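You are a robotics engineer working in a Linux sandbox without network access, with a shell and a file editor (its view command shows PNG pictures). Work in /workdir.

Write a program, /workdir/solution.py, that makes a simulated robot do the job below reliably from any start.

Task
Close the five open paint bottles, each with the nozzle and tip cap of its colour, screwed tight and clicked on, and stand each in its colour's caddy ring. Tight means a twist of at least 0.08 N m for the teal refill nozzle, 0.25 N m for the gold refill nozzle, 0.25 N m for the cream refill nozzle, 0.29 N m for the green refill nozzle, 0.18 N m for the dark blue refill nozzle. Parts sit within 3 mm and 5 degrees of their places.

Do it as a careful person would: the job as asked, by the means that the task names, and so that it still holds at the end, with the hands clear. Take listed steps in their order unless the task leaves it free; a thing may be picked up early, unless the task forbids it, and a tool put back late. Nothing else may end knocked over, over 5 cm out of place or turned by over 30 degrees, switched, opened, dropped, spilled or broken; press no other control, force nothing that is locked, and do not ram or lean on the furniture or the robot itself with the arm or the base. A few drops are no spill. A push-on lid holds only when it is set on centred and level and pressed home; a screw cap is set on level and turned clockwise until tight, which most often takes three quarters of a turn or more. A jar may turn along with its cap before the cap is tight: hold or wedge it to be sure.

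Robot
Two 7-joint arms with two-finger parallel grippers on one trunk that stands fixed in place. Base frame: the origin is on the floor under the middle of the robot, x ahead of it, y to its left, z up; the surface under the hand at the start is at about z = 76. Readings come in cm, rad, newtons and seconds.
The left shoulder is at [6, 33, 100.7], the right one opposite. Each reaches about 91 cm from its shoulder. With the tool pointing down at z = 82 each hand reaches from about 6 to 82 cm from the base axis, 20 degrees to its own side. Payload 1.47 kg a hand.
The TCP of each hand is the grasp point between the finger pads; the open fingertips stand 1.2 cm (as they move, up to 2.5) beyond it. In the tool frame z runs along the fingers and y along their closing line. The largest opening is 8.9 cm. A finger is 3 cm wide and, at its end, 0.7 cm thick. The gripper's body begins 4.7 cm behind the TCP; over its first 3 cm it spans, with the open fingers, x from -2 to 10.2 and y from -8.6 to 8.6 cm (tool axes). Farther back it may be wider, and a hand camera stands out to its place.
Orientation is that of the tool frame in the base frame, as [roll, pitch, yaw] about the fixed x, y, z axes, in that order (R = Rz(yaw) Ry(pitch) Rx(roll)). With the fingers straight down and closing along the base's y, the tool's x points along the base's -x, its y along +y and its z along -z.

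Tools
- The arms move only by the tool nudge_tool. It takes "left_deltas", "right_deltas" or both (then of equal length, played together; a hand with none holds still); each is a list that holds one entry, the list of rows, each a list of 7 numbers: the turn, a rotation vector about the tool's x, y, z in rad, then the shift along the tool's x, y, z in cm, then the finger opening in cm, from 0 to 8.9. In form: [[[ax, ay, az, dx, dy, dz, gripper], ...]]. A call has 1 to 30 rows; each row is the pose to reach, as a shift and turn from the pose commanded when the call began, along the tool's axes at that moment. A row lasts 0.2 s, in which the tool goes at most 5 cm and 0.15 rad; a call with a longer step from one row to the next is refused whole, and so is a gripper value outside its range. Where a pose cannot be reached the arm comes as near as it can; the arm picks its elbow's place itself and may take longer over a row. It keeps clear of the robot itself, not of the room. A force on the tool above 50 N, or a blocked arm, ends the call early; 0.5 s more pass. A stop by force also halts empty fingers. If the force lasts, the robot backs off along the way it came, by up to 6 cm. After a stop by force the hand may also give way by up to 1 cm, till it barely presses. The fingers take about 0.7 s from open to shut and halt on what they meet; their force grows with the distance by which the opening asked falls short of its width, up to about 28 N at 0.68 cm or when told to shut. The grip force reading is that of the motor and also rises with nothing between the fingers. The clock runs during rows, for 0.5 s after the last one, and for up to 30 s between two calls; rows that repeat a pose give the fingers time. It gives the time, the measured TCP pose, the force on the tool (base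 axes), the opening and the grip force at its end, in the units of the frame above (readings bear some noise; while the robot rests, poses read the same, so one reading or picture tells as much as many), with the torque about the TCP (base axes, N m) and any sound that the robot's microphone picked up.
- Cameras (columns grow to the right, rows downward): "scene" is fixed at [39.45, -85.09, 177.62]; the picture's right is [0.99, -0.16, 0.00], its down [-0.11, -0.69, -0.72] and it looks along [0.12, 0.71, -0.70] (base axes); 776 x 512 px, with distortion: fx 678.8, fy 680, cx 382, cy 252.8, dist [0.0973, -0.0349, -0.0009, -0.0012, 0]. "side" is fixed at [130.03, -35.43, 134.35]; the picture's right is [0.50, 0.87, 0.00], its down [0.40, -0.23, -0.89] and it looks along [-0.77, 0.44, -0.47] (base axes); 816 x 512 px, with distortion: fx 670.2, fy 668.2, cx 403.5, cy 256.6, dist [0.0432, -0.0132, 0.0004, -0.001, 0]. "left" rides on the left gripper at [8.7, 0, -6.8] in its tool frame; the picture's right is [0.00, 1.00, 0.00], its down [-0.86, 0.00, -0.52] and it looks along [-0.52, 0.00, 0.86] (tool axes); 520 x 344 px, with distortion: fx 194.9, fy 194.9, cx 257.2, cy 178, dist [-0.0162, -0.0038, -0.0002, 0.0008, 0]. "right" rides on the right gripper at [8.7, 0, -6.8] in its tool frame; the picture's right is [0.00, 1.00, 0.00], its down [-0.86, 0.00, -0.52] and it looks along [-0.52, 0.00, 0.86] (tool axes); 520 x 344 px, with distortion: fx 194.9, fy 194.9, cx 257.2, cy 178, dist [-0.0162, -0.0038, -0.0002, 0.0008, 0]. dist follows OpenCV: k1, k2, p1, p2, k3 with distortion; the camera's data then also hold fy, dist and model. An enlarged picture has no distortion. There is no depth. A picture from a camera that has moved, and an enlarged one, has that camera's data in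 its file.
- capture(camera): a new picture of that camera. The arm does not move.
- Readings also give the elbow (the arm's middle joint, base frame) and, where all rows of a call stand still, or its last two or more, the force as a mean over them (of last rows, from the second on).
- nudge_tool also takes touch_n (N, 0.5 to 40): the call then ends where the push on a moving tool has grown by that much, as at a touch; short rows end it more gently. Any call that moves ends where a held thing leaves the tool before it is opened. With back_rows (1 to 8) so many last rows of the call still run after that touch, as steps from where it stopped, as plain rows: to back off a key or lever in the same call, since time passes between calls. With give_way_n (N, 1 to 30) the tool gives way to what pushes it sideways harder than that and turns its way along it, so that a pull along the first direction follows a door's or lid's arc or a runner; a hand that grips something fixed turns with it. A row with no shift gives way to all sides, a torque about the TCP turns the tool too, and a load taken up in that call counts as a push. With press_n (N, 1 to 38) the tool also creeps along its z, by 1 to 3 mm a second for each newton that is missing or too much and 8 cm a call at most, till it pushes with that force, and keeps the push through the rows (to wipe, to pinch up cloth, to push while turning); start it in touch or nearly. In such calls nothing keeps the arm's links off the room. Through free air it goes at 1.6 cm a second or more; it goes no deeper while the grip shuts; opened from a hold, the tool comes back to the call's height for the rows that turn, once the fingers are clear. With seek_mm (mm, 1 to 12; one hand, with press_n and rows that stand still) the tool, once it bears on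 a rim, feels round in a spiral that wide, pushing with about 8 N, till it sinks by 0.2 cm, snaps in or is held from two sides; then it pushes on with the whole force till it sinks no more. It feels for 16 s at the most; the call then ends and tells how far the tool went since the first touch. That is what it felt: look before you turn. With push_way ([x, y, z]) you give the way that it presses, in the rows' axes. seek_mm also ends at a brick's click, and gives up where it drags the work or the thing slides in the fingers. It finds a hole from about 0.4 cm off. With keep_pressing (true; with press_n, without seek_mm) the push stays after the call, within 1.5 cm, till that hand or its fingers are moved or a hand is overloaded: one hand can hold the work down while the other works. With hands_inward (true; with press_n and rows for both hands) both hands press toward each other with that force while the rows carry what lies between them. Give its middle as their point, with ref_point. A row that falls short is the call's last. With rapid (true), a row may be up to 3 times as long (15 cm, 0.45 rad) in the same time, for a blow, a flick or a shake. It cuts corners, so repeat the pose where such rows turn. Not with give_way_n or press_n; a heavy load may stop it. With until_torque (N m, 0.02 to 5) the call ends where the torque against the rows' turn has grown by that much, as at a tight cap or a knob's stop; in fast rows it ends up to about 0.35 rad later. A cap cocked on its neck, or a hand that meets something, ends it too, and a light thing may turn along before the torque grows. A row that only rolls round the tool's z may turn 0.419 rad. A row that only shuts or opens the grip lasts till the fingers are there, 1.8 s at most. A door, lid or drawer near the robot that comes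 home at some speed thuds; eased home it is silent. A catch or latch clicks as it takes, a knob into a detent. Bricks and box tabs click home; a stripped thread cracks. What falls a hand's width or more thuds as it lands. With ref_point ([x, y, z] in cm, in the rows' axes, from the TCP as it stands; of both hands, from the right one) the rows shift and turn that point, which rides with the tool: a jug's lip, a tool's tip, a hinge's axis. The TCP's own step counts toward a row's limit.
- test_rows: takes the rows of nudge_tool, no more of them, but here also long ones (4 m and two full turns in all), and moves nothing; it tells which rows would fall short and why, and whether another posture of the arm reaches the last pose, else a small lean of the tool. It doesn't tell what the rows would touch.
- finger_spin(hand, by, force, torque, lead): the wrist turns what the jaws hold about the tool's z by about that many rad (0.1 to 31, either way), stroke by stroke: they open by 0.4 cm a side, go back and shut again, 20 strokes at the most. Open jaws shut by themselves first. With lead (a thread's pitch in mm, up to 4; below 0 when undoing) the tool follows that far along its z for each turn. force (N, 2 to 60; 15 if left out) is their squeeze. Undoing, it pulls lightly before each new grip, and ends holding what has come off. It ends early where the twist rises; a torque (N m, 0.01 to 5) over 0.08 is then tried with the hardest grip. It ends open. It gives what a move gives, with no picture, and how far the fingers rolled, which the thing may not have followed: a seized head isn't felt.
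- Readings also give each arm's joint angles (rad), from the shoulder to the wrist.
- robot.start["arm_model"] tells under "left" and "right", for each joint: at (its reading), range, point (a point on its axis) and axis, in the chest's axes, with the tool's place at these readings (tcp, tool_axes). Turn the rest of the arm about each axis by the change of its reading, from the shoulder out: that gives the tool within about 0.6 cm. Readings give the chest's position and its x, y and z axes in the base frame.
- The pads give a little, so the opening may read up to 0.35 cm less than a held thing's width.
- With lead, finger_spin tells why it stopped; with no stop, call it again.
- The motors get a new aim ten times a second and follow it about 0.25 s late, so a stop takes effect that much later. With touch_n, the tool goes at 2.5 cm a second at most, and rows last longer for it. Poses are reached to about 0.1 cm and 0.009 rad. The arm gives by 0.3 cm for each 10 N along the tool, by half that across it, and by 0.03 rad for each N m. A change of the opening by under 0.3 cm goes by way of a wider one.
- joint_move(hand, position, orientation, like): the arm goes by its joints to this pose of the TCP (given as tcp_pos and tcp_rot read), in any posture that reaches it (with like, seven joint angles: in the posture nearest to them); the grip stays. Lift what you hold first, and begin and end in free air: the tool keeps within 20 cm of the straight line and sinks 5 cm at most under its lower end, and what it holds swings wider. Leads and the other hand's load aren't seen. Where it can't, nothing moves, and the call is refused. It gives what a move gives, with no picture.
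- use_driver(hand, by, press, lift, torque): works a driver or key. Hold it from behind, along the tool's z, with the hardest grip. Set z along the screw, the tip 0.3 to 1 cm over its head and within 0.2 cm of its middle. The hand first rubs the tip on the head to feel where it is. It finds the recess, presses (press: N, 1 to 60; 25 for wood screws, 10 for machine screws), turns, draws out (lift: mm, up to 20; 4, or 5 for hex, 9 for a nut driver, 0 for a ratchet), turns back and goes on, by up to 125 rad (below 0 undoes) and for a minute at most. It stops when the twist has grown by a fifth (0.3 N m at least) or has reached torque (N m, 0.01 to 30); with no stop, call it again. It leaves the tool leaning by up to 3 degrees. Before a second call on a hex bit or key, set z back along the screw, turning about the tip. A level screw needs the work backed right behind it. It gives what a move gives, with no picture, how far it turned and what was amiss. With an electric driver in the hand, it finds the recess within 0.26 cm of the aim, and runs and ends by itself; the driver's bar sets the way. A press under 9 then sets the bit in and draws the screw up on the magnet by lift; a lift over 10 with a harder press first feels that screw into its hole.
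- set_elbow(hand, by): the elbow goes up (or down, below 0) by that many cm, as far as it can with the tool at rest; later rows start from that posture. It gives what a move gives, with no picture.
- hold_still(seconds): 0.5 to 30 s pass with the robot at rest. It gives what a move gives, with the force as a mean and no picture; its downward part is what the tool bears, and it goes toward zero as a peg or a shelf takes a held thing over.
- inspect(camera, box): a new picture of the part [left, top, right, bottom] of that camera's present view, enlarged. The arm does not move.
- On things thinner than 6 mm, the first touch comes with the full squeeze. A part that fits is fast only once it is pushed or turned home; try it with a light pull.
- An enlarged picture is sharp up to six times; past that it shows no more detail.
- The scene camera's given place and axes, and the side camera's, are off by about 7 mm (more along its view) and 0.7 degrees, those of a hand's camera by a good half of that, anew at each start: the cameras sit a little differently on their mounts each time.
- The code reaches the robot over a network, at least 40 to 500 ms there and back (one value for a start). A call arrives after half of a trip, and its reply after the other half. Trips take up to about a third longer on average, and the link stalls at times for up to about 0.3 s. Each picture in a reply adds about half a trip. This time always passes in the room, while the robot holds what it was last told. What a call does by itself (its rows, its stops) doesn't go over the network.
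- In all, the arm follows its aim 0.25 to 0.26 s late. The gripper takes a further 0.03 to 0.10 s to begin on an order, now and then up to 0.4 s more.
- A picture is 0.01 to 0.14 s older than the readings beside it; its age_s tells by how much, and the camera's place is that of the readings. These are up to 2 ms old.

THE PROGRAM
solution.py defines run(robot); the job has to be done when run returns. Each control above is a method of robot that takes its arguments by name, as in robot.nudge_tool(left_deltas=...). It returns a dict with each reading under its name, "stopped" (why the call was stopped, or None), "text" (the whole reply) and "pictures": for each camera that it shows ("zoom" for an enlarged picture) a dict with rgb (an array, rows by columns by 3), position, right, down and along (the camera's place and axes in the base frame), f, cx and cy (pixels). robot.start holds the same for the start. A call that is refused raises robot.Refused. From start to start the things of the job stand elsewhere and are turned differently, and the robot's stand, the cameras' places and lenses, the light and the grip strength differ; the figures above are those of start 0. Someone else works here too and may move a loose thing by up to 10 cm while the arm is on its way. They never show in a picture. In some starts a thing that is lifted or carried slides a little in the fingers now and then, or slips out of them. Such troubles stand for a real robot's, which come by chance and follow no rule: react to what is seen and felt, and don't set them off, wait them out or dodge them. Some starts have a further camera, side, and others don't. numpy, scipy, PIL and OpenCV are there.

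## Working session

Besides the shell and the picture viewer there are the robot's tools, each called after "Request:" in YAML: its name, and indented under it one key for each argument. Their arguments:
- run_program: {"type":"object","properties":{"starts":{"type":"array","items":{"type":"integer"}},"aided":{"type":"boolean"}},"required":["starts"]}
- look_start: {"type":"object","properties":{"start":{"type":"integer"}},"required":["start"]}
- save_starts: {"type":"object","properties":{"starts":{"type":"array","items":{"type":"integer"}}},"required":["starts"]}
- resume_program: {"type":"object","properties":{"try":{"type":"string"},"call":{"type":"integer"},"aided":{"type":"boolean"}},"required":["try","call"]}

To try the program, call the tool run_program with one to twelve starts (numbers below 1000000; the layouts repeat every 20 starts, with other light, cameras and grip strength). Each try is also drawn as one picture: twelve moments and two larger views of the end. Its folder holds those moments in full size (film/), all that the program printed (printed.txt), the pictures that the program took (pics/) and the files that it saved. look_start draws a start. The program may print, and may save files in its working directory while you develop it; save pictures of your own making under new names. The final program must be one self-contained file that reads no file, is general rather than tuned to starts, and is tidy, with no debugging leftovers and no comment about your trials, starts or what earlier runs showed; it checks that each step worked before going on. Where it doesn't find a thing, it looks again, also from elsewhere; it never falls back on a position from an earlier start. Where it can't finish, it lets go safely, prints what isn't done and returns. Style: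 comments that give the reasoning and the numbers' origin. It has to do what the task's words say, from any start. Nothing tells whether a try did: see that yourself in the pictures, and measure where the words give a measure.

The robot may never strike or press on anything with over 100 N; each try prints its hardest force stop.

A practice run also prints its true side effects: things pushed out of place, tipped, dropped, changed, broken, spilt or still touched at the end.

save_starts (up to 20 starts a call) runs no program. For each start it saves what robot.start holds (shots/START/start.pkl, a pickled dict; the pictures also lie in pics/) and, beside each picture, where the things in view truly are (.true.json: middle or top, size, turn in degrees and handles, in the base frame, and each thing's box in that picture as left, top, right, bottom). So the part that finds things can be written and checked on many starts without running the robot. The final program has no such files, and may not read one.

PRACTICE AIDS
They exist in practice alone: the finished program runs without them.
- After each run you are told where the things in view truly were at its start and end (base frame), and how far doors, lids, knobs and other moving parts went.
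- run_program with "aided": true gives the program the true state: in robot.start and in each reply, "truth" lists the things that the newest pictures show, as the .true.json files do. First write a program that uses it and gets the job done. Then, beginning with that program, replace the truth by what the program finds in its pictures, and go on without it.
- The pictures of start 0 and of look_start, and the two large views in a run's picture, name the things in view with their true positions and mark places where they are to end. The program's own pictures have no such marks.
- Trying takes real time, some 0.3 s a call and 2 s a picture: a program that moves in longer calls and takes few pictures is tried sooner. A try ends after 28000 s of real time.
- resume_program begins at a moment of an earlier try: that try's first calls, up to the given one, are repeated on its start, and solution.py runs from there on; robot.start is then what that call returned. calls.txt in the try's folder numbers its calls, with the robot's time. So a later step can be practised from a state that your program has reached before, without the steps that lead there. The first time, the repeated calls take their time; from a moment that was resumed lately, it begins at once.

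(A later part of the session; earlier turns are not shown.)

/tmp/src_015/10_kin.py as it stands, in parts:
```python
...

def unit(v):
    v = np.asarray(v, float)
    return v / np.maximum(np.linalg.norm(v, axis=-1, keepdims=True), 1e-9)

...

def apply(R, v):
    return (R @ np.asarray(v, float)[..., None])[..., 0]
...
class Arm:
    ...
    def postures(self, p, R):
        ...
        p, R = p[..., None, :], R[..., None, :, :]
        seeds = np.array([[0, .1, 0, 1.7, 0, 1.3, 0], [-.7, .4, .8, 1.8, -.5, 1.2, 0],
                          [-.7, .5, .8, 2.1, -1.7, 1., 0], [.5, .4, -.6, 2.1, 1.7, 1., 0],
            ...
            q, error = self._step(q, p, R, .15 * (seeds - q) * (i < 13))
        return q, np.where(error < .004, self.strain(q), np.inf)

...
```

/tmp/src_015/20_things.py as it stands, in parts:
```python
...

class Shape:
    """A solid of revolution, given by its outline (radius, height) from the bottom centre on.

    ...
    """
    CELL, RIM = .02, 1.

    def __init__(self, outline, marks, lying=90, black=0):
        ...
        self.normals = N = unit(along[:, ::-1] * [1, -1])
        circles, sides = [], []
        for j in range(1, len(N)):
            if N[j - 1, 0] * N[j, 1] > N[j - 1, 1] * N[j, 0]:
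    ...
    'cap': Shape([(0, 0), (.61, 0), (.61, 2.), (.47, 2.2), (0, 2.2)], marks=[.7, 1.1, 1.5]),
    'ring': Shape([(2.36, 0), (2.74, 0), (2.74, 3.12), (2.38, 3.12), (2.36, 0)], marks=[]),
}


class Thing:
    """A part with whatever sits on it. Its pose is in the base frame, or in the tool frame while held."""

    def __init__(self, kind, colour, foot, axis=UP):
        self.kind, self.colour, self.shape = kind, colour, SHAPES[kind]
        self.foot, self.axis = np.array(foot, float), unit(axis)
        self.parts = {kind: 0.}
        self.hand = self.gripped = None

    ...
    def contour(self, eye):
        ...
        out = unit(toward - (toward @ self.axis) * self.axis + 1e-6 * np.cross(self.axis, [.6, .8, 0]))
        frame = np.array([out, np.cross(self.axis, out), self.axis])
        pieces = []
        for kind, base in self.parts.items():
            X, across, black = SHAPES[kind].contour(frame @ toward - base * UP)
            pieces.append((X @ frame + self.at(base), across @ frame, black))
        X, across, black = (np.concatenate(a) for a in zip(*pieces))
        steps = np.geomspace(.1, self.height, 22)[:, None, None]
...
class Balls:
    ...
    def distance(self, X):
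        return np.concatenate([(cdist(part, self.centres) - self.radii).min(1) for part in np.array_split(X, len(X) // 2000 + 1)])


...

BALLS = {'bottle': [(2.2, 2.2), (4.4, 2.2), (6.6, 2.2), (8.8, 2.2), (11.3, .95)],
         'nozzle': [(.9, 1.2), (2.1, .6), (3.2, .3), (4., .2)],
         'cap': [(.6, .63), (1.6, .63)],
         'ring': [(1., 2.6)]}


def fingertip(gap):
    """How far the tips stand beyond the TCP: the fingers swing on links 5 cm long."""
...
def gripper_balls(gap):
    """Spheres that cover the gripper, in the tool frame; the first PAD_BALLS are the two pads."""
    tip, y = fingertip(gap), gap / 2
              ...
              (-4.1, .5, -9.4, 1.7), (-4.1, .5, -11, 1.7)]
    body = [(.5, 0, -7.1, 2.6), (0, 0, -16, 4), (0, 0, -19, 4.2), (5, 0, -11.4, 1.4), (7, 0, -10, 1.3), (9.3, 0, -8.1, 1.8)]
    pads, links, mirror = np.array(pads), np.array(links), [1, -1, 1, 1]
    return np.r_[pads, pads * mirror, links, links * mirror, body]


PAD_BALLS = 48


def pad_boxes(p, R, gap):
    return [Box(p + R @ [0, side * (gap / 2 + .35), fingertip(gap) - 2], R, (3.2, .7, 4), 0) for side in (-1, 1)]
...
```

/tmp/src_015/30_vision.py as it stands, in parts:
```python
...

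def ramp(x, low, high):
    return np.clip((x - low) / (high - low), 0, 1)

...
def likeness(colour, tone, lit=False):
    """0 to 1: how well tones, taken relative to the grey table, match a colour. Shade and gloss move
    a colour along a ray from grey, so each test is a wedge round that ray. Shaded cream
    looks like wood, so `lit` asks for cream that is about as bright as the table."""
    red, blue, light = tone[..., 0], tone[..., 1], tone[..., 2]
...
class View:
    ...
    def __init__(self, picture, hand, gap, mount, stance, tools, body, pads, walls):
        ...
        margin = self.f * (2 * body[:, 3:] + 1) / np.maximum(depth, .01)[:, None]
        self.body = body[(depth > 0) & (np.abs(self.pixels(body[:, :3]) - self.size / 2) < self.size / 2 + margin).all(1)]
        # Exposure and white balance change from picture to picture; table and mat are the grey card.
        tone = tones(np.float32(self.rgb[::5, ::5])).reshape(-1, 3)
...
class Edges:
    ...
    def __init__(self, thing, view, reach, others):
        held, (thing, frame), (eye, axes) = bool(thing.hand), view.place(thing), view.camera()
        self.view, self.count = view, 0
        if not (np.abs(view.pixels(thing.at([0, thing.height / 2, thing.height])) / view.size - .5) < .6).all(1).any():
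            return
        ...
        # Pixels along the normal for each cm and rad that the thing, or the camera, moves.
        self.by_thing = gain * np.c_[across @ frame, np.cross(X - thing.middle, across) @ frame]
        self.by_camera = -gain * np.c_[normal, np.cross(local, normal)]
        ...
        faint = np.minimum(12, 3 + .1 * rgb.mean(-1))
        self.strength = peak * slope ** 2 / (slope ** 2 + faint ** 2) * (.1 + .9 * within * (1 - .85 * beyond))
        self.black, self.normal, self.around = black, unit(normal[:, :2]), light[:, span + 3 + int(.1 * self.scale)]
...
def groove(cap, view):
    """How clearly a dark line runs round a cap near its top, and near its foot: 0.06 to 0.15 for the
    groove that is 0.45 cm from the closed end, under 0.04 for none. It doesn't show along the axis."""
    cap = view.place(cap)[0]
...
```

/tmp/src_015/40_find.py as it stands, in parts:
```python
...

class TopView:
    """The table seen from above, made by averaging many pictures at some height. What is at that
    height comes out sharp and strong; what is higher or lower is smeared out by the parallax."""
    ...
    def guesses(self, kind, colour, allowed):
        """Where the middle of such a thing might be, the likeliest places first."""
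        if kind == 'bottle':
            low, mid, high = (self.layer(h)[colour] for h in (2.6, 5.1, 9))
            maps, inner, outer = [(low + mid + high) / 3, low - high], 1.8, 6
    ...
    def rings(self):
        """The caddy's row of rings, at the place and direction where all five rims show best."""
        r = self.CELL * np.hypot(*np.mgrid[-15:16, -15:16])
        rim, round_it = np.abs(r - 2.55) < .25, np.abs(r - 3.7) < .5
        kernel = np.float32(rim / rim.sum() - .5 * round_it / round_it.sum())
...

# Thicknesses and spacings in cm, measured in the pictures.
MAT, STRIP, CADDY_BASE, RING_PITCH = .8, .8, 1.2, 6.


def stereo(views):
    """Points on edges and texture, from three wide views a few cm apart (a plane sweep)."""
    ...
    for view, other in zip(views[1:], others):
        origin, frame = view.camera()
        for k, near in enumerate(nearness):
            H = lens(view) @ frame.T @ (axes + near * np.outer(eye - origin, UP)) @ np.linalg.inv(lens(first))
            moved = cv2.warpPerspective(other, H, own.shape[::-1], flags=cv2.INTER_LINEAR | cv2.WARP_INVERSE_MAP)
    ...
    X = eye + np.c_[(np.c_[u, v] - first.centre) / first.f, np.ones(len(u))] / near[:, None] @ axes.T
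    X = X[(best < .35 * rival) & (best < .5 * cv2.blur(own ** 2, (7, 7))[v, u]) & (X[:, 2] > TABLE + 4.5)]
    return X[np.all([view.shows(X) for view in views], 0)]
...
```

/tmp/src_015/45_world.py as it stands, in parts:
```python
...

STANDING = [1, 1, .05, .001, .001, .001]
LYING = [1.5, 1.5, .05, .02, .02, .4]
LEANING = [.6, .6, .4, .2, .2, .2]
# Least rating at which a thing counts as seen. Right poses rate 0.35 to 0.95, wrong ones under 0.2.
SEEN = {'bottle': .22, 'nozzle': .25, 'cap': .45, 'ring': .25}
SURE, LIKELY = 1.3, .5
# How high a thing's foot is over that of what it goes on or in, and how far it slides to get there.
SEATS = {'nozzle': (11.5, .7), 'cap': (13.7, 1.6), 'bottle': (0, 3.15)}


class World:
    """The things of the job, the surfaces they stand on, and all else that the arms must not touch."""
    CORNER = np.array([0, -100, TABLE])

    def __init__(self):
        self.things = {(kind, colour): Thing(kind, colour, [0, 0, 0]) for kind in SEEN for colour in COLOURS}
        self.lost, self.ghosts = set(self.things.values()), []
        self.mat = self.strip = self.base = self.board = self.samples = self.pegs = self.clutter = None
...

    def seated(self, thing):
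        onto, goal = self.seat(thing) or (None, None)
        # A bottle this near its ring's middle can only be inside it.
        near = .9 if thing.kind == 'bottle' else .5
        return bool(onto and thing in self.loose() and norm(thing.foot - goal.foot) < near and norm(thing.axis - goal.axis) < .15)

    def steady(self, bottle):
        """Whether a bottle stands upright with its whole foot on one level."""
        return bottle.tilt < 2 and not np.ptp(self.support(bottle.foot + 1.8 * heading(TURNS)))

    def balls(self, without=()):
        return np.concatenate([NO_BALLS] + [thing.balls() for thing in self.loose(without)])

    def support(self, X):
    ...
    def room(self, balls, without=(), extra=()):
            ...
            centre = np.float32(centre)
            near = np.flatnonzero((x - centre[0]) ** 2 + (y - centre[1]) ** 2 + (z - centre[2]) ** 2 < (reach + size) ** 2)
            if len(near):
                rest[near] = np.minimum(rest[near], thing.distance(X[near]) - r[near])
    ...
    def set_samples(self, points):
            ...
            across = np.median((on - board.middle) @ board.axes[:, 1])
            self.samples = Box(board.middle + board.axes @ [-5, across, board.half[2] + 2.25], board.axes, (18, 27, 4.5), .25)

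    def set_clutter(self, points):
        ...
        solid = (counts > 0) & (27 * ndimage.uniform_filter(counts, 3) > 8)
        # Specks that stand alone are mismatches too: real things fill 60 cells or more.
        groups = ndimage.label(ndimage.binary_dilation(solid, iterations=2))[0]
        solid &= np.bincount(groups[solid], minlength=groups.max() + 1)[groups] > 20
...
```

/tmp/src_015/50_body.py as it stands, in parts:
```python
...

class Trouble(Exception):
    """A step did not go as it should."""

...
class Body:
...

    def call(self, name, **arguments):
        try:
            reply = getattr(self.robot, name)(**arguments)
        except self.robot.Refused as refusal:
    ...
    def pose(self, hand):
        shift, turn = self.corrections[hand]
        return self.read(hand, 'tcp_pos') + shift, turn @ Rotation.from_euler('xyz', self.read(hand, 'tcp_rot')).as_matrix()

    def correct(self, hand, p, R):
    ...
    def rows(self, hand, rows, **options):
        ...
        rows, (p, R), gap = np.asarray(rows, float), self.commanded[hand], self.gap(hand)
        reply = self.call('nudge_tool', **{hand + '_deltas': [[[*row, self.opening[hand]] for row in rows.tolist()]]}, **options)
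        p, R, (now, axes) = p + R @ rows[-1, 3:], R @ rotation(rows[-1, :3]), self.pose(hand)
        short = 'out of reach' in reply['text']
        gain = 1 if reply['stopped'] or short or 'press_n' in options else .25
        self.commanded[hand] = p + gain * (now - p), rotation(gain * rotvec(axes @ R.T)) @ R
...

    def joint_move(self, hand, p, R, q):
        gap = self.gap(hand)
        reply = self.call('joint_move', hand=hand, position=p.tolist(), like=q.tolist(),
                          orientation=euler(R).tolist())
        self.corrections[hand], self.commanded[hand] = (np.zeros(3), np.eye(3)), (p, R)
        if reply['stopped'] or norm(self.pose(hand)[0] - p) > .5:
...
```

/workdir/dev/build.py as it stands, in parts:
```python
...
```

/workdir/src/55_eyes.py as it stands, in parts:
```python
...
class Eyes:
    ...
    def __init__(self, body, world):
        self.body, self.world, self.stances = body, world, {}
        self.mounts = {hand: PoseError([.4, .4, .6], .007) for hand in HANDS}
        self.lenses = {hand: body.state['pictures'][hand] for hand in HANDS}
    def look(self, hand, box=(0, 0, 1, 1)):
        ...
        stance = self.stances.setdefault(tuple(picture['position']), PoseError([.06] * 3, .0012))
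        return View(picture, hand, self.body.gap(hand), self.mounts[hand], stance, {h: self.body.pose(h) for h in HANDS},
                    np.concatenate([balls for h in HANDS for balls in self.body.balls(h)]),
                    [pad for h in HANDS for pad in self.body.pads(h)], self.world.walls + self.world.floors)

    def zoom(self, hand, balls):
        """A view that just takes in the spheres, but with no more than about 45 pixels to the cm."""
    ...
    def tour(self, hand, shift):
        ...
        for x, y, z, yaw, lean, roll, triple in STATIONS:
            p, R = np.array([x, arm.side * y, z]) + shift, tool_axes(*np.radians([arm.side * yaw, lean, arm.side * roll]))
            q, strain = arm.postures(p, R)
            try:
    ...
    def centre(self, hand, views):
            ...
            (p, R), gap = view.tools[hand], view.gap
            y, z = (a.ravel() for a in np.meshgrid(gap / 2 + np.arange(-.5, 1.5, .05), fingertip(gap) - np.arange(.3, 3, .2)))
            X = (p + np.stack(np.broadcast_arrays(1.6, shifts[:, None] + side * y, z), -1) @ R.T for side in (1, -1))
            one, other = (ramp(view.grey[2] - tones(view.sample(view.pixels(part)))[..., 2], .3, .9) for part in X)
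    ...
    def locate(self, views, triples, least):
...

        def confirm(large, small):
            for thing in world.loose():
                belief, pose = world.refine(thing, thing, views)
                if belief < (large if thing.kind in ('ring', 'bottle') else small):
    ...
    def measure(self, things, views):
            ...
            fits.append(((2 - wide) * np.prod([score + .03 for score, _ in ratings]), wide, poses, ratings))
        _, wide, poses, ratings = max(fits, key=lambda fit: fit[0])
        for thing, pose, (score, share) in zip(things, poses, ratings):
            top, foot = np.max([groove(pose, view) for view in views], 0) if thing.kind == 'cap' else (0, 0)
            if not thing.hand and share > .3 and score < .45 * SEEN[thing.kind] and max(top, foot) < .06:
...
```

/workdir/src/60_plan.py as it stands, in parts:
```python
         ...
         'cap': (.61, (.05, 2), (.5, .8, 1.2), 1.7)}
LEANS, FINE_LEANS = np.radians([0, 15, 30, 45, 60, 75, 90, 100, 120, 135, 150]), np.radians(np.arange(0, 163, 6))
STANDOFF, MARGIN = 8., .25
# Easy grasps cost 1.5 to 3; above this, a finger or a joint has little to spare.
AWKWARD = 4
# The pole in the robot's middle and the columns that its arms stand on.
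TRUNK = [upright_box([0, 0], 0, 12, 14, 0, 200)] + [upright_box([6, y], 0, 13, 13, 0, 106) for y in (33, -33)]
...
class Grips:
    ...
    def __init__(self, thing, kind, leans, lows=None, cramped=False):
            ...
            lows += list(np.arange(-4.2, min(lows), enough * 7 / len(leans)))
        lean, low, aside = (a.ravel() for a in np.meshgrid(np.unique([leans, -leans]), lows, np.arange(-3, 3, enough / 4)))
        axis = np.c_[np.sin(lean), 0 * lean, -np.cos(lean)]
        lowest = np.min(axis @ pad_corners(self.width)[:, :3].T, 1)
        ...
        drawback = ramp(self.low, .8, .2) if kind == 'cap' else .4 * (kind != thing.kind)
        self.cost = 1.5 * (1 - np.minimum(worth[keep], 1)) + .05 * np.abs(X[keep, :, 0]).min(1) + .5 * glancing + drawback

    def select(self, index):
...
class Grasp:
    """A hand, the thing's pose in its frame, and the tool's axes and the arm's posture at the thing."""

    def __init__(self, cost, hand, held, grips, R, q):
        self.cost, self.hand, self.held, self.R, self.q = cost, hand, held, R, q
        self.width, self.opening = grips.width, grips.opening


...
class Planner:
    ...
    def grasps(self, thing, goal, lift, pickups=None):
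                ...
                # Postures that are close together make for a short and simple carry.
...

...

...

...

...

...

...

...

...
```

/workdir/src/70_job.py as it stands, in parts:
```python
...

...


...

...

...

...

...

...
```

```bash
cd /workdir; cat > src/00_head.py <<'E'
"""Close five paint bottles and stand each in its ring of the caddy.

Bottles, nozzles, caps and rings are solids of revolution. The two hand cameras find them by colour
and measure them by fitting their outlines to the edges in the pictures. Then, colour by colour:

1. A bottle that lies, leans or is hard to hold is stood on the mat.
2. The nozzle is set on its neck; one hand holds the bottle while the other screws the nozzle tight.
3. The cap is pressed on till it is heard to snap.
4. The bottle is stood in its ring.

Each step is checked by sight, touch or sound. If one fails, the hands put down what they hold, the
table is surveyed again, and the work goes on from what is found there.

Lengths are in cm, angles in rad and forces in N, in the base frame unless said otherwise. A pose of
a tool is (p, R): its TCP and its axes. Most functions take whole batches of poses or points.
"""
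from contextlib import suppress
from itertools import product

import cv2
import numpy as np
from scipy import ndimage
from scipy.spatial.distance import cdist
from scipy.spatial.transform import Rotation

HANDS = ('left', 'right')
# In the order of the caddy's rings.
COLOURS = ('teal', 'gold', 'cream', 'green', 'dark blue')
UP = np.array([0., 0., 1.])
TURNS = np.radians(np.arange(0, 360, 15))
NO_BALLS = np.zeros((0, 4))

# From the task and the robot's description: the least twist (N m) that is tight, the table's height,
# the widest opening, and the place and axes of a hand's camera in the tool frame.
TIGHT = {'teal': .08, 'gold': .25, 'cream': .25, 'green': .29, 'dark blue': .18}
TABLE = 76.
WIDE_OPEN = 8.9
CAMERA_AT = np.array([8.7, 0, -6.8])
CAMERA_AXES = np.array([[0, 1, 0], [-.8558, 0, -.5173], [-.5173, 0, .8558]]).T

# Sizes, measured in enlarged pictures: the thickness of the mat, the peg strip and the caddy's base,
# and the spacing of the rings.
MAT, STRIP, CADDY_BASE, RING_PITCH = .8, .8, 1.2, 6.
# How high a thing's foot is over that of what it goes on or in, and how far it slides to get there.
SEATS = {'nozzle': (11.5, .7), 'cap': (13.7, 1.6), 'bottle': (0, 3.15)}
# The thread, with a pitch of 3 mm, draws a nozzle down to this height in about 9 rad.
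SCREWED = 11.1
E
cat > /tmp/e.py <<'E'
exec(open('/workdir/dev/sub.py').read())
sub('10_kin.py',
'''def unit(v):''','''
def unit(v):''',
'''        seeds = np.array([[0, .1, 0, 1.7, 0, 1.3, 0]''','''        # One seed for each family of postures: elbow up, elbow out, wrist turned either way, wrist bent back.
        seeds = np.array([[0, .1, 0, 1.7, 0, 1.3, 0]''',
'''        return q, np.where(error < .004''','''        # An error of 0.004 is 1.2 mm, about as near as the arm gets to any pose.
        return q, np.where(error < .004''')
sub('20_things.py',
'''class Shape:''','''
class Shape:''',
'''    CELL, RIM = .02, 1.
''','''    # Distances from the surface are tabled in cells of this size, up to RIM beyond it.
    CELL, RIM = .02, 1.
''',
'''        circles, sides = [], []
''','''        # Edges show at the outline's convex corners (circles) and where the sight line grazes a wall (sides).
        circles, sides = [], []
''',
'''        self.parts = {kind: 0.}
''','''        # The height of each part's foot; the hand that carries the thing, and its pose when gripped.
        self.parts = {kind: 0.}
''',
'''        frame = np.array([out, np.cross(self.axis, out), self.axis])
        pieces = []
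        for kind, base in self.parts.items():
            X, across, black = SHAPES[kind].contour(frame @ toward - base * UP)
            pieces.append((X @ frame + self.at(base), across @ frame, black))
''','''        axes = np.array([out, np.cross(self.axis, out), self.axis])
        pieces = []
        for kind, base in self.parts.items():
            X, across, black = SHAPES[kind].contour(axes @ toward - base * UP)
            pieces.append((X @ axes + self.at(base), across @ axes, black))
''',
'''        return np.concatenate([(cdist(part, self.centres) - self.radii).min(1) for part in np.array_split(X, len(X) // 2000 + 1)])
''','''        parts = np.array_split(X, len(X) // 2000 + 1)
        return np.concatenate([(cdist(part, self.centres) - self.radii).min(1) for part in parts])
''',
'''BALLS = {'bottle': [(2.2, 2.2), (4.4, 2.2), (6.6, 2.2), (8.8, 2.2), (11.3, .95)],
         'nozzle': [(.9, 1.2), (2.1, .6), (3.2, .3), (4., .2)],
         'cap': [(.6, .63), (1.6, .63)],
         'ring': [(1., 2.6)]}


''','',
'''    'ring': Shape([(2.36, 0), (2.74, 0), (2.74, 3.12), (2.38, 3.12), (2.36, 0)], marks=[]),
}
''','''    'ring': Shape([(2.36, 0), (2.74, 0), (2.74, 3.12), (2.38, 3.12), (2.36, 0)], marks=[]),
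}
# The same parts as rows of spheres (height, radius), for quick tests of room and sight.
BALLS = {'bottle': [(2.2, 2.2), (4.4, 2.2), (6.6, 2.2), (8.8, 2.2), (11.3, .95)],
         'nozzle': [(.9, 1.2), (2.1, .6), (3.2, .3), (4., .2)],
         'cap': [(.6, .63), (1.6, .63)],
         'ring': [(1., 2.6)]}
# The two pads are the first so many of a gripper's spheres.
PAD_BALLS = 48
''',
'''PAD_BALLS = 48


def pad_boxes''','''def pad_boxes''',
'''    """Spheres that cover the gripper, in the tool frame; the first PAD_BALLS are the two pads."""''',
'''    """Spheres that cover the pads, links, body and camera, in the tool frame. The sizes are those of
    the robot's description, filled in from pictures of one hand taken by the other."""''',
'''    body = [(.5, 0, -7.1, 2.6), (0, 0, -16, 4), (0, 0, -19, 4.2), (5, 0, -11.4, 1.4), (7, 0, -10, 1.3), (9.3, 0, -8.1, 1.8)]
''','''    body = [(.5, 0, -7.1, 2.6), (0, 0, -16, 4), (0, 0, -19, 4.2),
            (5, 0, -11.4, 1.4), (7, 0, -10, 1.3), (9.3, 0, -8.1, 1.8)]
''')
sub('30_vision.py',
'''def ramp(''','''
def ramp(''',
'''    """0 to 1: how well tones, taken relative to the grey table, match a colour. Shade and gloss move
    a colour along a ray from grey, so each test is a wedge round that ray. Shaded cream
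    looks like wood, so `lit` asks for cream that is about as bright as the table."""''',
'''    """0 to 1: how well tones, taken relative to the grey table, match a colour. Shade and gloss move
    a colour along a ray from grey, so each test is a wedge round the ray of that paint or plastic.
    Shaded cream looks like wood, so `lit` asks for cream that is about as bright as the table."""''',
'''        self.body = body[(depth > 0) & (np.abs(self.pixels(body[:, :3]) - self.size / 2) < self.size / 2 + margin).all(1)]
''','''        framed = np.abs(self.pixels(body[:, :3]) - self.size / 2) < self.size / 2 + margin
        self.body = body[(depth > 0) & framed.all(1)]
''',
'''        held, (thing, frame), (eye, axes) = bool(thing.hand), view.place(thing), view.camera()
        self.view, self.count = view, 0
''','''        held, (thing, own_axes), (eye, axes) = bool(thing.hand), view.place(thing), view.camera()
        self.count = 0
''',
'''gain * np.c_[across @ frame, np.cross(X - thing.middle, across) @ frame]''','''gain * np.c_[across @ own_axes, np.cross(X - thing.middle, across) @ own_axes]''',
'''        self.strength = peak''','''        # An edge is strong if it is clear of the grain and has the thing's colour on its inner side only.
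        self.strength = peak''',
'''    """How clearly a dark line runs round a cap near its top, and near its foot: 0.06 to 0.15 for the
    groove that is 0.45 cm from the closed end, under 0.04 for none. It doesn't show along the axis."""''',
'''    """How clearly a dark line runs round a cap near its top, and near its foot. The groove, 0.45 cm from
    the closed end, is 6 to 15 % darker than the wall; it does not show in a view along the axis."""''')
sub('40_find.py',
'''class TopView:''','''
class TopView:''',
'''# Thicknesses and spacings in cm, measured in the pictures.
MAT, STRIP, CADDY_BASE, RING_PITCH = .8, .8, 1.2, 6.


''','',
'''        if kind == 'bottle':
            low,''','''        # The layers are at the heights of the parts, standing and lying; a thing is a blob of its own size.
        if kind == 'bottle':
            low,''',
'''        r = self.CELL * np.hypot(*np.mgrid[-15:16, -15:16])
''','''        # A rim has a radius of 2.55 cm and is 5.1 cm over the table.
        r = self.CELL * np.hypot(*np.mgrid[-15:16, -15:16])
''',
'''        origin, frame = view.camera()
''','''        origin, turned = view.camera()
''','''H = lens(view) @ frame.T @''','''H = lens(view) @ turned.T @''',
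'''    X = X[(best < .35 * rival)''','''    # Keep clear matches only, and none so low that they may be stains or the small parts.
    X = X[(best < .35 * rival)''')
sub('45_world.py',
'''STANDING = [1, 1,''','''# How far a guessed pose may be off: shift and turn along x, y and z.
STANDING = [1, 1,''',
'''# Least rating at which a thing counts as seen. Right poses rate 0.35 to 0.95, wrong ones under 0.2.
''','''# Least rating at which a thing counts as seen: above the 0.2 that stray edges give, and highest for
# a cap, whose short outline many things fit.
''',
'''SURE, LIKELY = 1.3, .5
# How high a thing's foot is over that of what it goes on or in, and how far it slides to get there.
SEATS = {'nozzle': (11.5, .7), 'cap': (13.7, 1.6), 'bottle': (0, 3.15)}
''','''# Levels of belief, in units of that rating.
SURE, LIKELY = 1.3, .5
''',
'''    CORNER = np.array''','''    # Where the map of clutter begins.
    CORNER = np.array''',
'''        self.lost, self.ghosts = set''','''        # Ghosts are places where a thing was sought in vain.
        self.lost, self.ghosts = set''',
'''            self.samples = Box(board.middle + board.axes @ [-5, across, board.half[2] + 2.25], board.axes, (18, 27, 4.5), .25)
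''','''            middle = board.middle + board.axes @ [-5, across, board.half[2] + 2.25]
            self.samples = Box(middle, board.axes, (18, 27, 4.5), .25)
''',
'''            near = np.flatnonzero((x - centre[0]) ** 2 + (y - centre[1]) ** 2 + (z - centre[2]) ** 2 < (reach + size) ** 2)
''','''            squared = (x - centre[0]) ** 2 + (y - centre[1]) ** 2 + (z - centre[2]) ** 2
            near = np.flatnonzero(squared < (reach + size) ** 2)
''',
'''        # Specks that stand alone are mismatches too: real things fill 60 cells or more.
''','''        # Specks that stand alone are mismatches too: the edges of a cup or a box fill many more cells.
''')
between('45_world.py','    def seated(self','    def steady(','''    def seated(self, thing):
        """Whether a thing is on or in its seat, as near as a single measurement tells."""
        if thing not in self.loose() or not self.seat(thing):
            return False
        goal = self.seat(thing)[1]
        off = thing.foot - goal.foot
        if thing.kind == 'nozzle':
            # It may be anywhere along the thread.
            off[2] -= np.clip(off[2], SCREWED - SEATS['nozzle'][0], 0)
        # A bottle within 9 mm of its ring's middle can only be inside it.
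        return norm(off) < (.9 if thing.kind == 'bottle' else .5) and norm(thing.axis - goal.axis) < .15

''')
sub('50_body.py',
'''class Trouble(''','''
class Trouble(''',
'''    def call(self, name, **arguments):
''','''    def call(self, name, **arguments):
        """Use one of the robot's tools; keep its readings, and count the clicks that it hears."""
''',
'''        return self.read(hand, 'tcp_pos') + shift, turn @ Rotation.from_euler('xyz', self.read(hand, 'tcp_rot')).as_matrix()
''','''        axes = Rotation.from_euler('xyz', self.read(hand, 'tcp_rot')).as_matrix()
        return self.read(hand, 'tcp_pos') + shift, turn @ axes
''',
'''        reply = self.call('nudge_tool', **{hand + '_deltas': [[[*row, self.opening[hand]] for row in rows.tolist()]]}, **options)
''','''        deltas = [[[*row, self.opening[hand]] for row in rows.tolist()]]
        reply = self.call('nudge_tool', **{hand + '_deltas': deltas}, **options)
''',
'''        gain = 1 if reply''','''        # After a stop or a press, the robot takes the pose it has got to as the commanded one.
        gain = 1 if reply''',
'''    def joint_move(self, hand, p, R, q):
        gap = self.gap(hand)
        reply = self.call('joint_move', hand=hand, position=p.tolist(), like=q.tolist(),
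                          orientation=euler(R).tolist())
''','''    def joint_move(self, hand, p, R, q):
        """One move by the joints, checked for where it ends."""
        gap = self.gap(hand)
        reply = self.call('joint_move', hand=hand, position=p.tolist(), like=q.tolist(), orientation=euler(R).tolist())
''')
sub('55_eyes.py',
'''        self.mounts = {hand: PoseError''','''        # The description gives the mounts' errors as some 4 mm and 0.4 degrees, more along the view.
        self.mounts = {hand: PoseError''',
'''        return View(picture, hand, self.body.gap(hand), self.mounts[hand], stance, {h: self.body.pose(h) for h in HANDS},
                    np.concatenate([balls for h in HANDS for balls in self.body.balls(h)]),
                    [pad for h in HANDS for pad in self.body.pads(h)], self.world.walls + self.world.floors)
''','''        return View(picture, hand, self.body.gap(hand), self.mounts[hand], stance,
                    tools={h: self.body.pose(h) for h in HANDS},
                    body=np.concatenate([balls for h in HANDS for balls in self.body.balls(h)]),
                    pads=[pad for h in HANDS for pad in self.body.pads(h)], walls=self.world.walls + self.world.floors)
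''',
'''            p, R = np.array([x, arm.side * y, z]) + shift, tool_axes(*np.radians([arm.side * yaw, lean, arm.side * roll]))
''','''            p = np.array([x, arm.side * y, z]) + shift
            R = tool_axes(*np.radians([arm.side * yaw, lean, arm.side * roll]))
''',
'''            y, z = (a.ravel() for a in np.meshgrid(gap / 2 + np.arange(-.5, 1.5, .05), fingertip(gap) - np.arange(.3, 3, .2)))
''','''            y, z = combinations(gap / 2 + np.arange(-.5, 1.5, .05), fingertip(gap) - np.arange(.3, 3, .2))
''',
'''        def confirm(large, small):
''','''        def confirm(large, small):
            """Keep the known things that are believed in at least so much, by their size."""
''',
'''        _, wide, poses, ratings = max(fits, key=lambda fit: fit[0])
''','''        _, wide, poses, ratings = max(fits, key=lambda result: result[0])
''',
'''            top, foot = np.max([groove''','''            # Only its groove tells which way round a cap lies.
            top, foot = np.max([groove''')
sub('10_kin.py','''def apply(R, v):''','''def combinations(*values):
    """All combinations of the values, as one flat array for each."""
    return [a.ravel() for a in np.meshgrid(*values)]


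def apply(R, v):''')
sub('60_plan.py',
'''LEANS, FINE_LEANS = np.radians([0, 15, 30, 45, 60, 75, 90, 100, 120, 135, 150]), np.radians(np.arange(0, 163, 6))
STANDOFF, MARGIN = 8., .25
# Easy grasps cost 1.5 to 3; above this, a finger or a joint has little to spare.
AWKWARD = 4
''','''# Angles between the tool's axis and the part's that are tried.
LEANS, FINE_LEANS = np.radians([0, 15, 30, 45, 60, 75, 90, 100, 120, 135, 150]), np.radians(np.arange(0, 163, 6))
# A hand takes its last look from this far off, where its camera has the whole part in view.
STANDOFF = 8.
# The room that the fingers keep from what was measured from close by, and that a hand keeps on its way.
MARGIN, CLEARANCE = .25, 1.5
# An easy grasp costs 1.5 to 3; above this, a finger or a joint has little to spare.
AWKWARD = 4
# How much each joint's motion counts; a roll of the wrist sweeps little room.
JOINT_WEIGHTS = [1, 1, 1, 1, 1, 1, .5]
''',
'''        lean, low, aside = (a.ravel() for a in np.meshgrid(np.unique([leans, -leans]), lows, np.arange(-3, 3, enough / 4)))
''','''        lean, low, aside = combinations(np.unique([leans, -leans]), lows, np.arange(-3, 3, enough / 4))
''',
'''        self.cost = 1.5 * (1 - np.minimum(worth[keep], 1)) + .05 * np.abs(X[keep, :, 0]).min(1) + .5 * glancing + drawback
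''','''        off_centre = np.abs(X[keep, :, 0]).min(1)
        self.cost = 1.5 * (1 - np.minimum(worth[keep], 1)) + .05 * off_centre + .5 * glancing + drawback
''',
'''        self.width, self.opening = grips.width, grips.opening
''','''        self.width, self.opening, self.turner = grips.width, grips.opening, turner
''','''    def __init__(self, cost, hand, held, grips, R, q):''','''    def __init__(self, cost, hand, held, grips, R, q, turner=None):''',
'''    """A hand, the thing's pose in its frame, and the tool's axes and the arm's posture at the thing."""''',
'''    """A hand, the thing's pose in its frame, and the tool's axes and the arm's posture at the thing.
    Where it holds a bottle for screwing, `turner` gives the other tool's axes and that arm's posture."""''',
'''* [1, 1, 1, 1, 1, 1, .5])
                cost = start''','''* JOINT_WEIGHTS)
                cost = start''',
'''self.body.posture(hand)) * [1, 1, 1, 1, 1, 1, .5])''','''self.body.posture(hand)) * JOINT_WEIGHTS)''',
'''                    k = index[i]
                    found.append(Grasp(cost[i, j], hand, thing.copy(grips.foot[k], grips.axis[k]), grips, R[k, j], q0[i, j]))
''','''                    held = thing.copy(grips.foot[index[i]], grips.axis[index[i]])
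                    found.append(Grasp(cost[i, j], hand, held, grips, R[index[i], j], q0[i, j]))
''',
'''        """Grasps that hold a standing bottle by its side while the other hand turns above it, best first.
        Each has `turner`, the other arm's tool axes and posture."""
        found, grips = [], Grips(bottle, 'bottle', np.radians([45, 52, 60, 68, 78, 84, 90]), (1.5, 2.2, 2.9, 3.6, 4.3, 5, 6))
        grips.thin_out(grips.cost < 1)
        sweep = Sweep(bottle.at(13.8), 4.3)
''','''        """Grasps that hold a standing bottle by its side while the other hand turns above it, best first."""
        grips = Grips(bottle, 'bottle', np.radians([45, 52, 60, 68, 78, 84, 90]), (1.5, 2.2, 2.9, 3.6, 4.3, 5, 6))
        grips.thin_out(grips.cost < 1)
        # The turning hand's TCP ends 13.8 cm over the bottle's foot, and its fingers open to 4.3 cm.
        found, sweep = [], Sweep(bottle.at(13.8), 4.3)
''',
'''        room = np.minimum(sweep.distance(balls[..., :3].reshape(-1, 3)).reshape(balls.shape[:2]), balls[..., 2] - bottle.foot[2])
''','''        room = sweep.distance(balls[..., :3].reshape(-1, 3)).reshape(balls.shape[:2])
        room = np.minimum(room, balls[..., 2] - bottle.foot[2])
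''',
'''        cost = tightness(9, self.world.room(carried(padded(4.), bottle.at(14.) + 0 * above[:, 0], above), without)[1].min())
        access = cost + self.access(''','''        turning = carried(padded(4.), bottle.at(14.) + 0 * above[:, 0], above)
        cost = tightness(9, self.world.room(turning, without)[1].min())
        access = cost + self.access(''',
'''                    found.append(Grasp(cost[i, j], hand, bottle.copy(grips.foot[i], grips.axis[i]), grips,
                                       R[i, j], postures[i, j]))
                    found[-1].turner = above[k], q[k]
''','''                    held = bottle.copy(grips.foot[i], grips.axis[i])
                    found.append(Grasp(cost[i, j], hand, held, grips, R[i, j], postures[i, j], (above[k], q[k])))
''',
'''        X = np.stack(np.meshgrid(np.arange(34, 70), np.arange(-35, 36), world.mat.top), -1).reshape(-1, 3)
''','''        # Both hands reach this part of the table from above.
        X = np.column_stack(combinations(np.arange(34, 70), np.arange(-35, 36), world.mat.top))
''',
'''        edge = np.min([world.mat.inset(ends)] + [-box.inset(ends) for box in world.floors if box is not world.mat], (0, 2))
''','''        edge = np.min([box.inset(ends) * (1 if box is world.mat else -1) for box in world.floors], (0, 2))
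''',
'''        room = np.min([other.distance(ends + 2 * UP) + 3 * (other.height < 5) for other in world.loose([thing])], (0, 2))
''','''        others = world.loose([thing])
        room = np.min([other.distance(ends + 2 * UP) + 3 * (other.height < 5) for other in others], (0, 2))
''',
'''        yaw, dip, distance, roll, off = (a.ravel() for a in np.meshgrid(
            TURNS, np.radians([5, 15, 30, 45]), [24, 32], [0, np.pi], np.radians([0, 25])))
''','''        yaw, dip, distance, roll, off = combinations(
            TURNS, np.radians([5, 15, 30, 45]), [24, 32], [0, np.pi], np.radians([0, 25]))
''',
'''        return np.min([*self.world.room(carried(balls, P, R), without, obstacles), self.arm_room(hand, q, without, obstacles)], 0)
''','''        return np.min([*self.world.room(carried(balls, P, R), (), obstacles), self.arm_room(hand, q, (), obstacles)], 0)
''','''    def room_along(self, hand, q, P, R, without=()):''','''    def room_along(self, hand, q, P, R):''',
'''    def route(self, hand, p1, R1, q1, ahead=None):''','''    def route(self, hand, p1, R1, q1, ahead, clearance):''',
'''        return (self.best_route(hand, p1, R1, q1, ahead, [0, 12, 18, 24, 30, 38], pulls[0][:2], pulls[1][:2])
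                or self.best_route(hand, p1, R1, q1, ahead, [0, 15, 21, 27, 34], *pulls))

    def best_route(self, hand, p1, R1, q1, ahead, heights, pulls0, pulls1):''',
'''        task = hand, p1, R1, q1, ahead, clearance
        return (self.best_route(*task, [0, 12, 18, 24, 30, 38], pulls[0][:2], pulls[1][:2])
                or self.best_route(*task, [0, 15, 21, 27, 34], *pulls))

    def best_route(self, hand, p1, R1, q1, ahead, clearance, heights, pulls0, pulls1):''',
'''        need = min(1.5, *(self.room_along(hand, np.array([q0, q1]), np.array([p0, p1]), np.array([R0, R1])) - .15))

        z, i, j, long = (a.ravel() for a in np.meshgrid(heights, range(len(pulls0)), range(len(pulls1)), [0, 1]))
        a, b = (p + UP * np.maximum(TABLE + z - p[2], 0)[:, None] + pull for p, pull in ((p0, pulls0[i]), (p1, pulls1[j])))
''','''        # The way need not have more room than its ends have.
        ends = self.room_along(hand, np.array([q0, q1]), np.array([p0, p1]), np.array([R0, R1]))
        need = min(clearance, ends.min() - .15)

        z, i, j, long = combinations(heights, range(len(pulls0)), range(len(pulls1)), [0, 1])
        a, b = (p + UP * np.maximum(TABLE + z - p[2], 0)[:, None] for p in (p0, p1))
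        a, b = a + pulls0[i], b + pulls1[j]
''',
'''                arm_room = self.arm_room(hand, onward[ok], (), self.obstacles(hand)).min(1)
                cost[ok] = (arm.strain(q[ok, -1]) + arm.strain(onward[ok, -1]) + arm.stretch(q[ok]).max(1)
                            + np.mean(3 - room.clip(0, 3), 1) + np.where((room.min(1) > need) & (arm_room > -.3), 0, np.inf))
''','''                free = (room.min(1) > need) & (self.arm_room(hand, onward[ok], (), self.obstacles(hand)).min(1) > -.3)
                cost[ok] = (arm.strain(q[ok, -1]) + arm.strain(onward[ok, -1]) + arm.stretch(q[ok]).max(1)
                            + np.mean(3 - room.clip(0, 3), 1) + np.where(free, 0, np.inf))
''',
'''        jointed = length''','''        # What is carried swings wide in a joint move, so that is the last choice for it.
        jointed = length''')
sub('70_job.py',
'''# The least twist in N m that counts as tight.
TIGHT = {'teal': .08, 'gold': .25, 'cream': .25, 'green': .29, 'dark blue': .18}
# A tight nozzle's foot stands this high over the bottle's.
SCREWED = 11.1
# Both arms work well here: one comes in from the side, the other from above.
''','''# Bottles are put down near the first spot, where one arm comes in easily from the side and the other from
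# above; small parts near the second, out of their way.
''',
'''SETBACKS = 8


class Job:
''','''# How often a colour may go wrong before it is given up.
SETBACKS = 8


class Job:
    """The steps of the job, each with its check, and the way back from any that fails."""

''',
'''    def travel(self, hand, p, R, q, ahead=None):''','''    def travel(self, hand, p, R, q, ahead=None, clearance=CLEARANCE):''',
'''self.planner.route(hand, p, R, q, ahead)''','''self.planner.route(hand, p, R, q, ahead, clearance)''',
'''    def carry(self, hand, goal, height, opening):''','''    def carry(self, hand, goal, height, opening, clearance=CLEARANCE):''',
'''between(p + height * UP, R, p, R, [.5, 1])):''','''between(p + height * UP, R, p, R, [.5, 1]), clearance):''',
'''        if not (body.slide(hand, p + .8 * UP, R, step=.4, touch_n=4) or any(self.lower(hand, 2, 2.5) for _ in range(2))):
''','''        early = body.slide(hand, p + .8 * UP, R, step=.4, touch_n=4)
        if not (early or any(self.lower(hand, 2, 2.5) for _ in range(2))):
''',
'''        if not snapped:
            self.eyes.check(thing, *cameras)
''','''        if not snapped:
            self.eyes.check(thing, *cameras)
            if not world.seated(thing):
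                # The two may have been nudged together.
                self.eyes.check(onto, *cameras)
''',
'''        def look_round(turn):
''','''        def look_round(turn):
            """Measure the nozzle from two sides, before and after a turn of the wrist."""
''',
'''        # From set on to tight takes about 9 rad; a stroke gives 5.
        for _ in range(6):
            stroke = min(2.3 + body.arms[hand].side * body.posture(hand)[6], 4.8)
            tight = body.roll(hand, stroke, .25, press_n=4, until_torque=.06) and self.tighten(hand, TIGHT[nozzle.colour], zero)
''','''        # From set on to tight takes about 9 rad; the wrist gives 5 a stroke. A light push keeps the
        # nozzle on its thread, and a twist of 0.06 N m, twice the sensor's noise, marks the thread's end.
        turned = 0
        for _ in range(6):
            wrist = body.arms[hand].side * body.posture(hand)[6]
            ended = body.roll(hand, min(2.3 + wrist, 4.8), .25, press_n=4, until_torque=.06)
            turned += wrist - body.arms[hand].side * body.posture(hand)[6]
            tight = ended and self.tighten(hand, TIGHT[nozzle.colour], zero)
''',
'''        if norm(nozzle.foot - bottle.at(SCREWED)) > .3:
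''','''        # A jammed nozzle stands 4 mm too high. One that has run down the whole thread gets the benefit of the doubt.
        if norm(nozzle.foot - bottle.at(SCREWED)) > (.5 if turned > 7.5 else .3):
''',
'''        for rise, goal in product((0, .7, 2.5), goals):
            try:
                self.carry(hand, goal.copy(goal.foot + rise * UP), 4, opening)
''','''        for clearance, rise, goal in product((CLEARANCE, MARGIN), (0, .7, 2.5), goals):
            try:
                self.carry(hand, goal.copy(goal.foot + rise * UP), 4, opening, clearance)
''',
'''        """Put the load down at a free spot. If it has slid up between the fingers, these touch first."""''',
'''        """Put the load down at a free spot, by a narrow way if there is no other. If it has slid up
        between the fingers, these touch first."""''',
'''            while load and body.gap(hand) > .4 and body.pose(hand)[0][2] > TABLE + 2 and not self.lower(hand, 6, 3, .3):
                pass
''','''            while load and body.gap(hand) > .4 and body.pose(hand)[0][2] > TABLE + 2:
                if self.lower(hand, 6, 3, .3):
                    break
''',
'''        marks = np.concatenate([bottle.at([7., 15.]) for bottle in bottles])
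''','''        # The gaps between them show only from the front, where no bottle hides another.
        gap = self.world.base.axes[:, 0] * RING_PITCH / 2
        marks = np.concatenate([bottle.at([6., 15.]) + side * gap for bottle in bottles for side in (-1, 1)])
''',
'''def run(robot):
''','''def run(robot):
    """Do the job; whatever happens, end with empty hands, clear of the table, and say what is left."""
''')
E
python /tmp/e.py; awk 'length>120{print FILENAME":"FNR": "length}' src/*; python dev/build.py; python dev/unused.py; grep -n "^# -----" -A2 solution.py | head -50
```

```text
attrs never read set()
globals []
no docstring ['__init__', '__init__', '__init__', '__init__', '__init__', '__init__']
50:# ---------------------------------------------------------------- geometry
51-
52-
--
208:# ---------------------------------------------------------------- things and the robot's body
209-
210-
--
452:# ---------------------------------------------------------------- measuring in pictures
453-
454-
--
706:# ---------------------------------------------------------------- finding things
707-
708-
--
897:# ---------------------------------------------------------------- what is where
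898-
899-# How far a guessed pose may be off: shift and turn along x, y and z.
--
1111:# ---------------------------------------------------------------- moving
1112-
1113-
--
1259:# ---------------------------------------------------------------- looking
1260-
1261-# Where a hand stops to survey the table: x, y toward its own side, z (cm); yaw, lean and roll (degrees);
--
1452:# ---------------------------------------------------------------- planning
1453-
1454-# For each part: the radius where the pads touch, the stretch of the axis they may touch, the heights
--
1862:# ---------------------------------------------------------------- the job
1863-
1864-# Bottles are put down near the first spot, where one arm comes in easily from the side and the other from
```

```bash
cd /workdir; export OMP_NUM_THREADS=1 OPENBLAS_NUM_THREADS=1; (timeout 500 python dev/mock.py 1 16 2>&1 | cut -c1-260 > /tmp/a.txt &  timeout 500 python dev/mock.py 14 12 2>&1 | cut -c1-260 > /tmp/b.txt; wait); grep -v "^  " /tmp/a.txt /tmp/b.txt; timeout 200 python dev/t_loc.py runs/015_start318/survey82.pkl | tail -25
```

```text
/tmp/a.txt:layout 1 done [np.True_, np.True_, np.True_, np.True_, np.True_] calls 559 sim t 1325 loaded swings 0 cpu 97
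/tmp/a.txt:layout 16 done [np.True_, np.True_, np.True_, np.True_, np.True_] calls 574 sim t 1332 loaded swings 0 cpu 93
/tmp/b.txt:layout 14 done [np.True_, np.True_, np.True_, np.True_, np.True_] calls 562 sim t 1327 loaded swings 1 cpu 92
/tmp/b.txt:layout 12 done [np.True_, np.True_, np.True_, np.True_, np.True_] calls 486 sim t 1166 loaded swings 0 cpu 88
runs/015_start318/survey82.pkl cpu 40
  bottle: 2.30 (e0.36)  2.82 (e0.44 t90/90)  2.07 (e0.25)  2.41 (e0.29)  1.74 (e0.13)  
  nozzle: 1.51 (e0.05)  1.48 (e0.08)  1.71 (e0.05)  1.76 (e0.19)  1.77 (e0.11)  
  cap: 1.75 (e0.13)  1.59 (e0.13)  1.56 (e0.04)  1.78 (e0.15)  1.55 (e0.15)  
  ring: 2.09  1.33  1.33  1.89  1.65  
```

```bash
cd /workdir; python dev/build.py 2600 0
```

```text
(no output)
```

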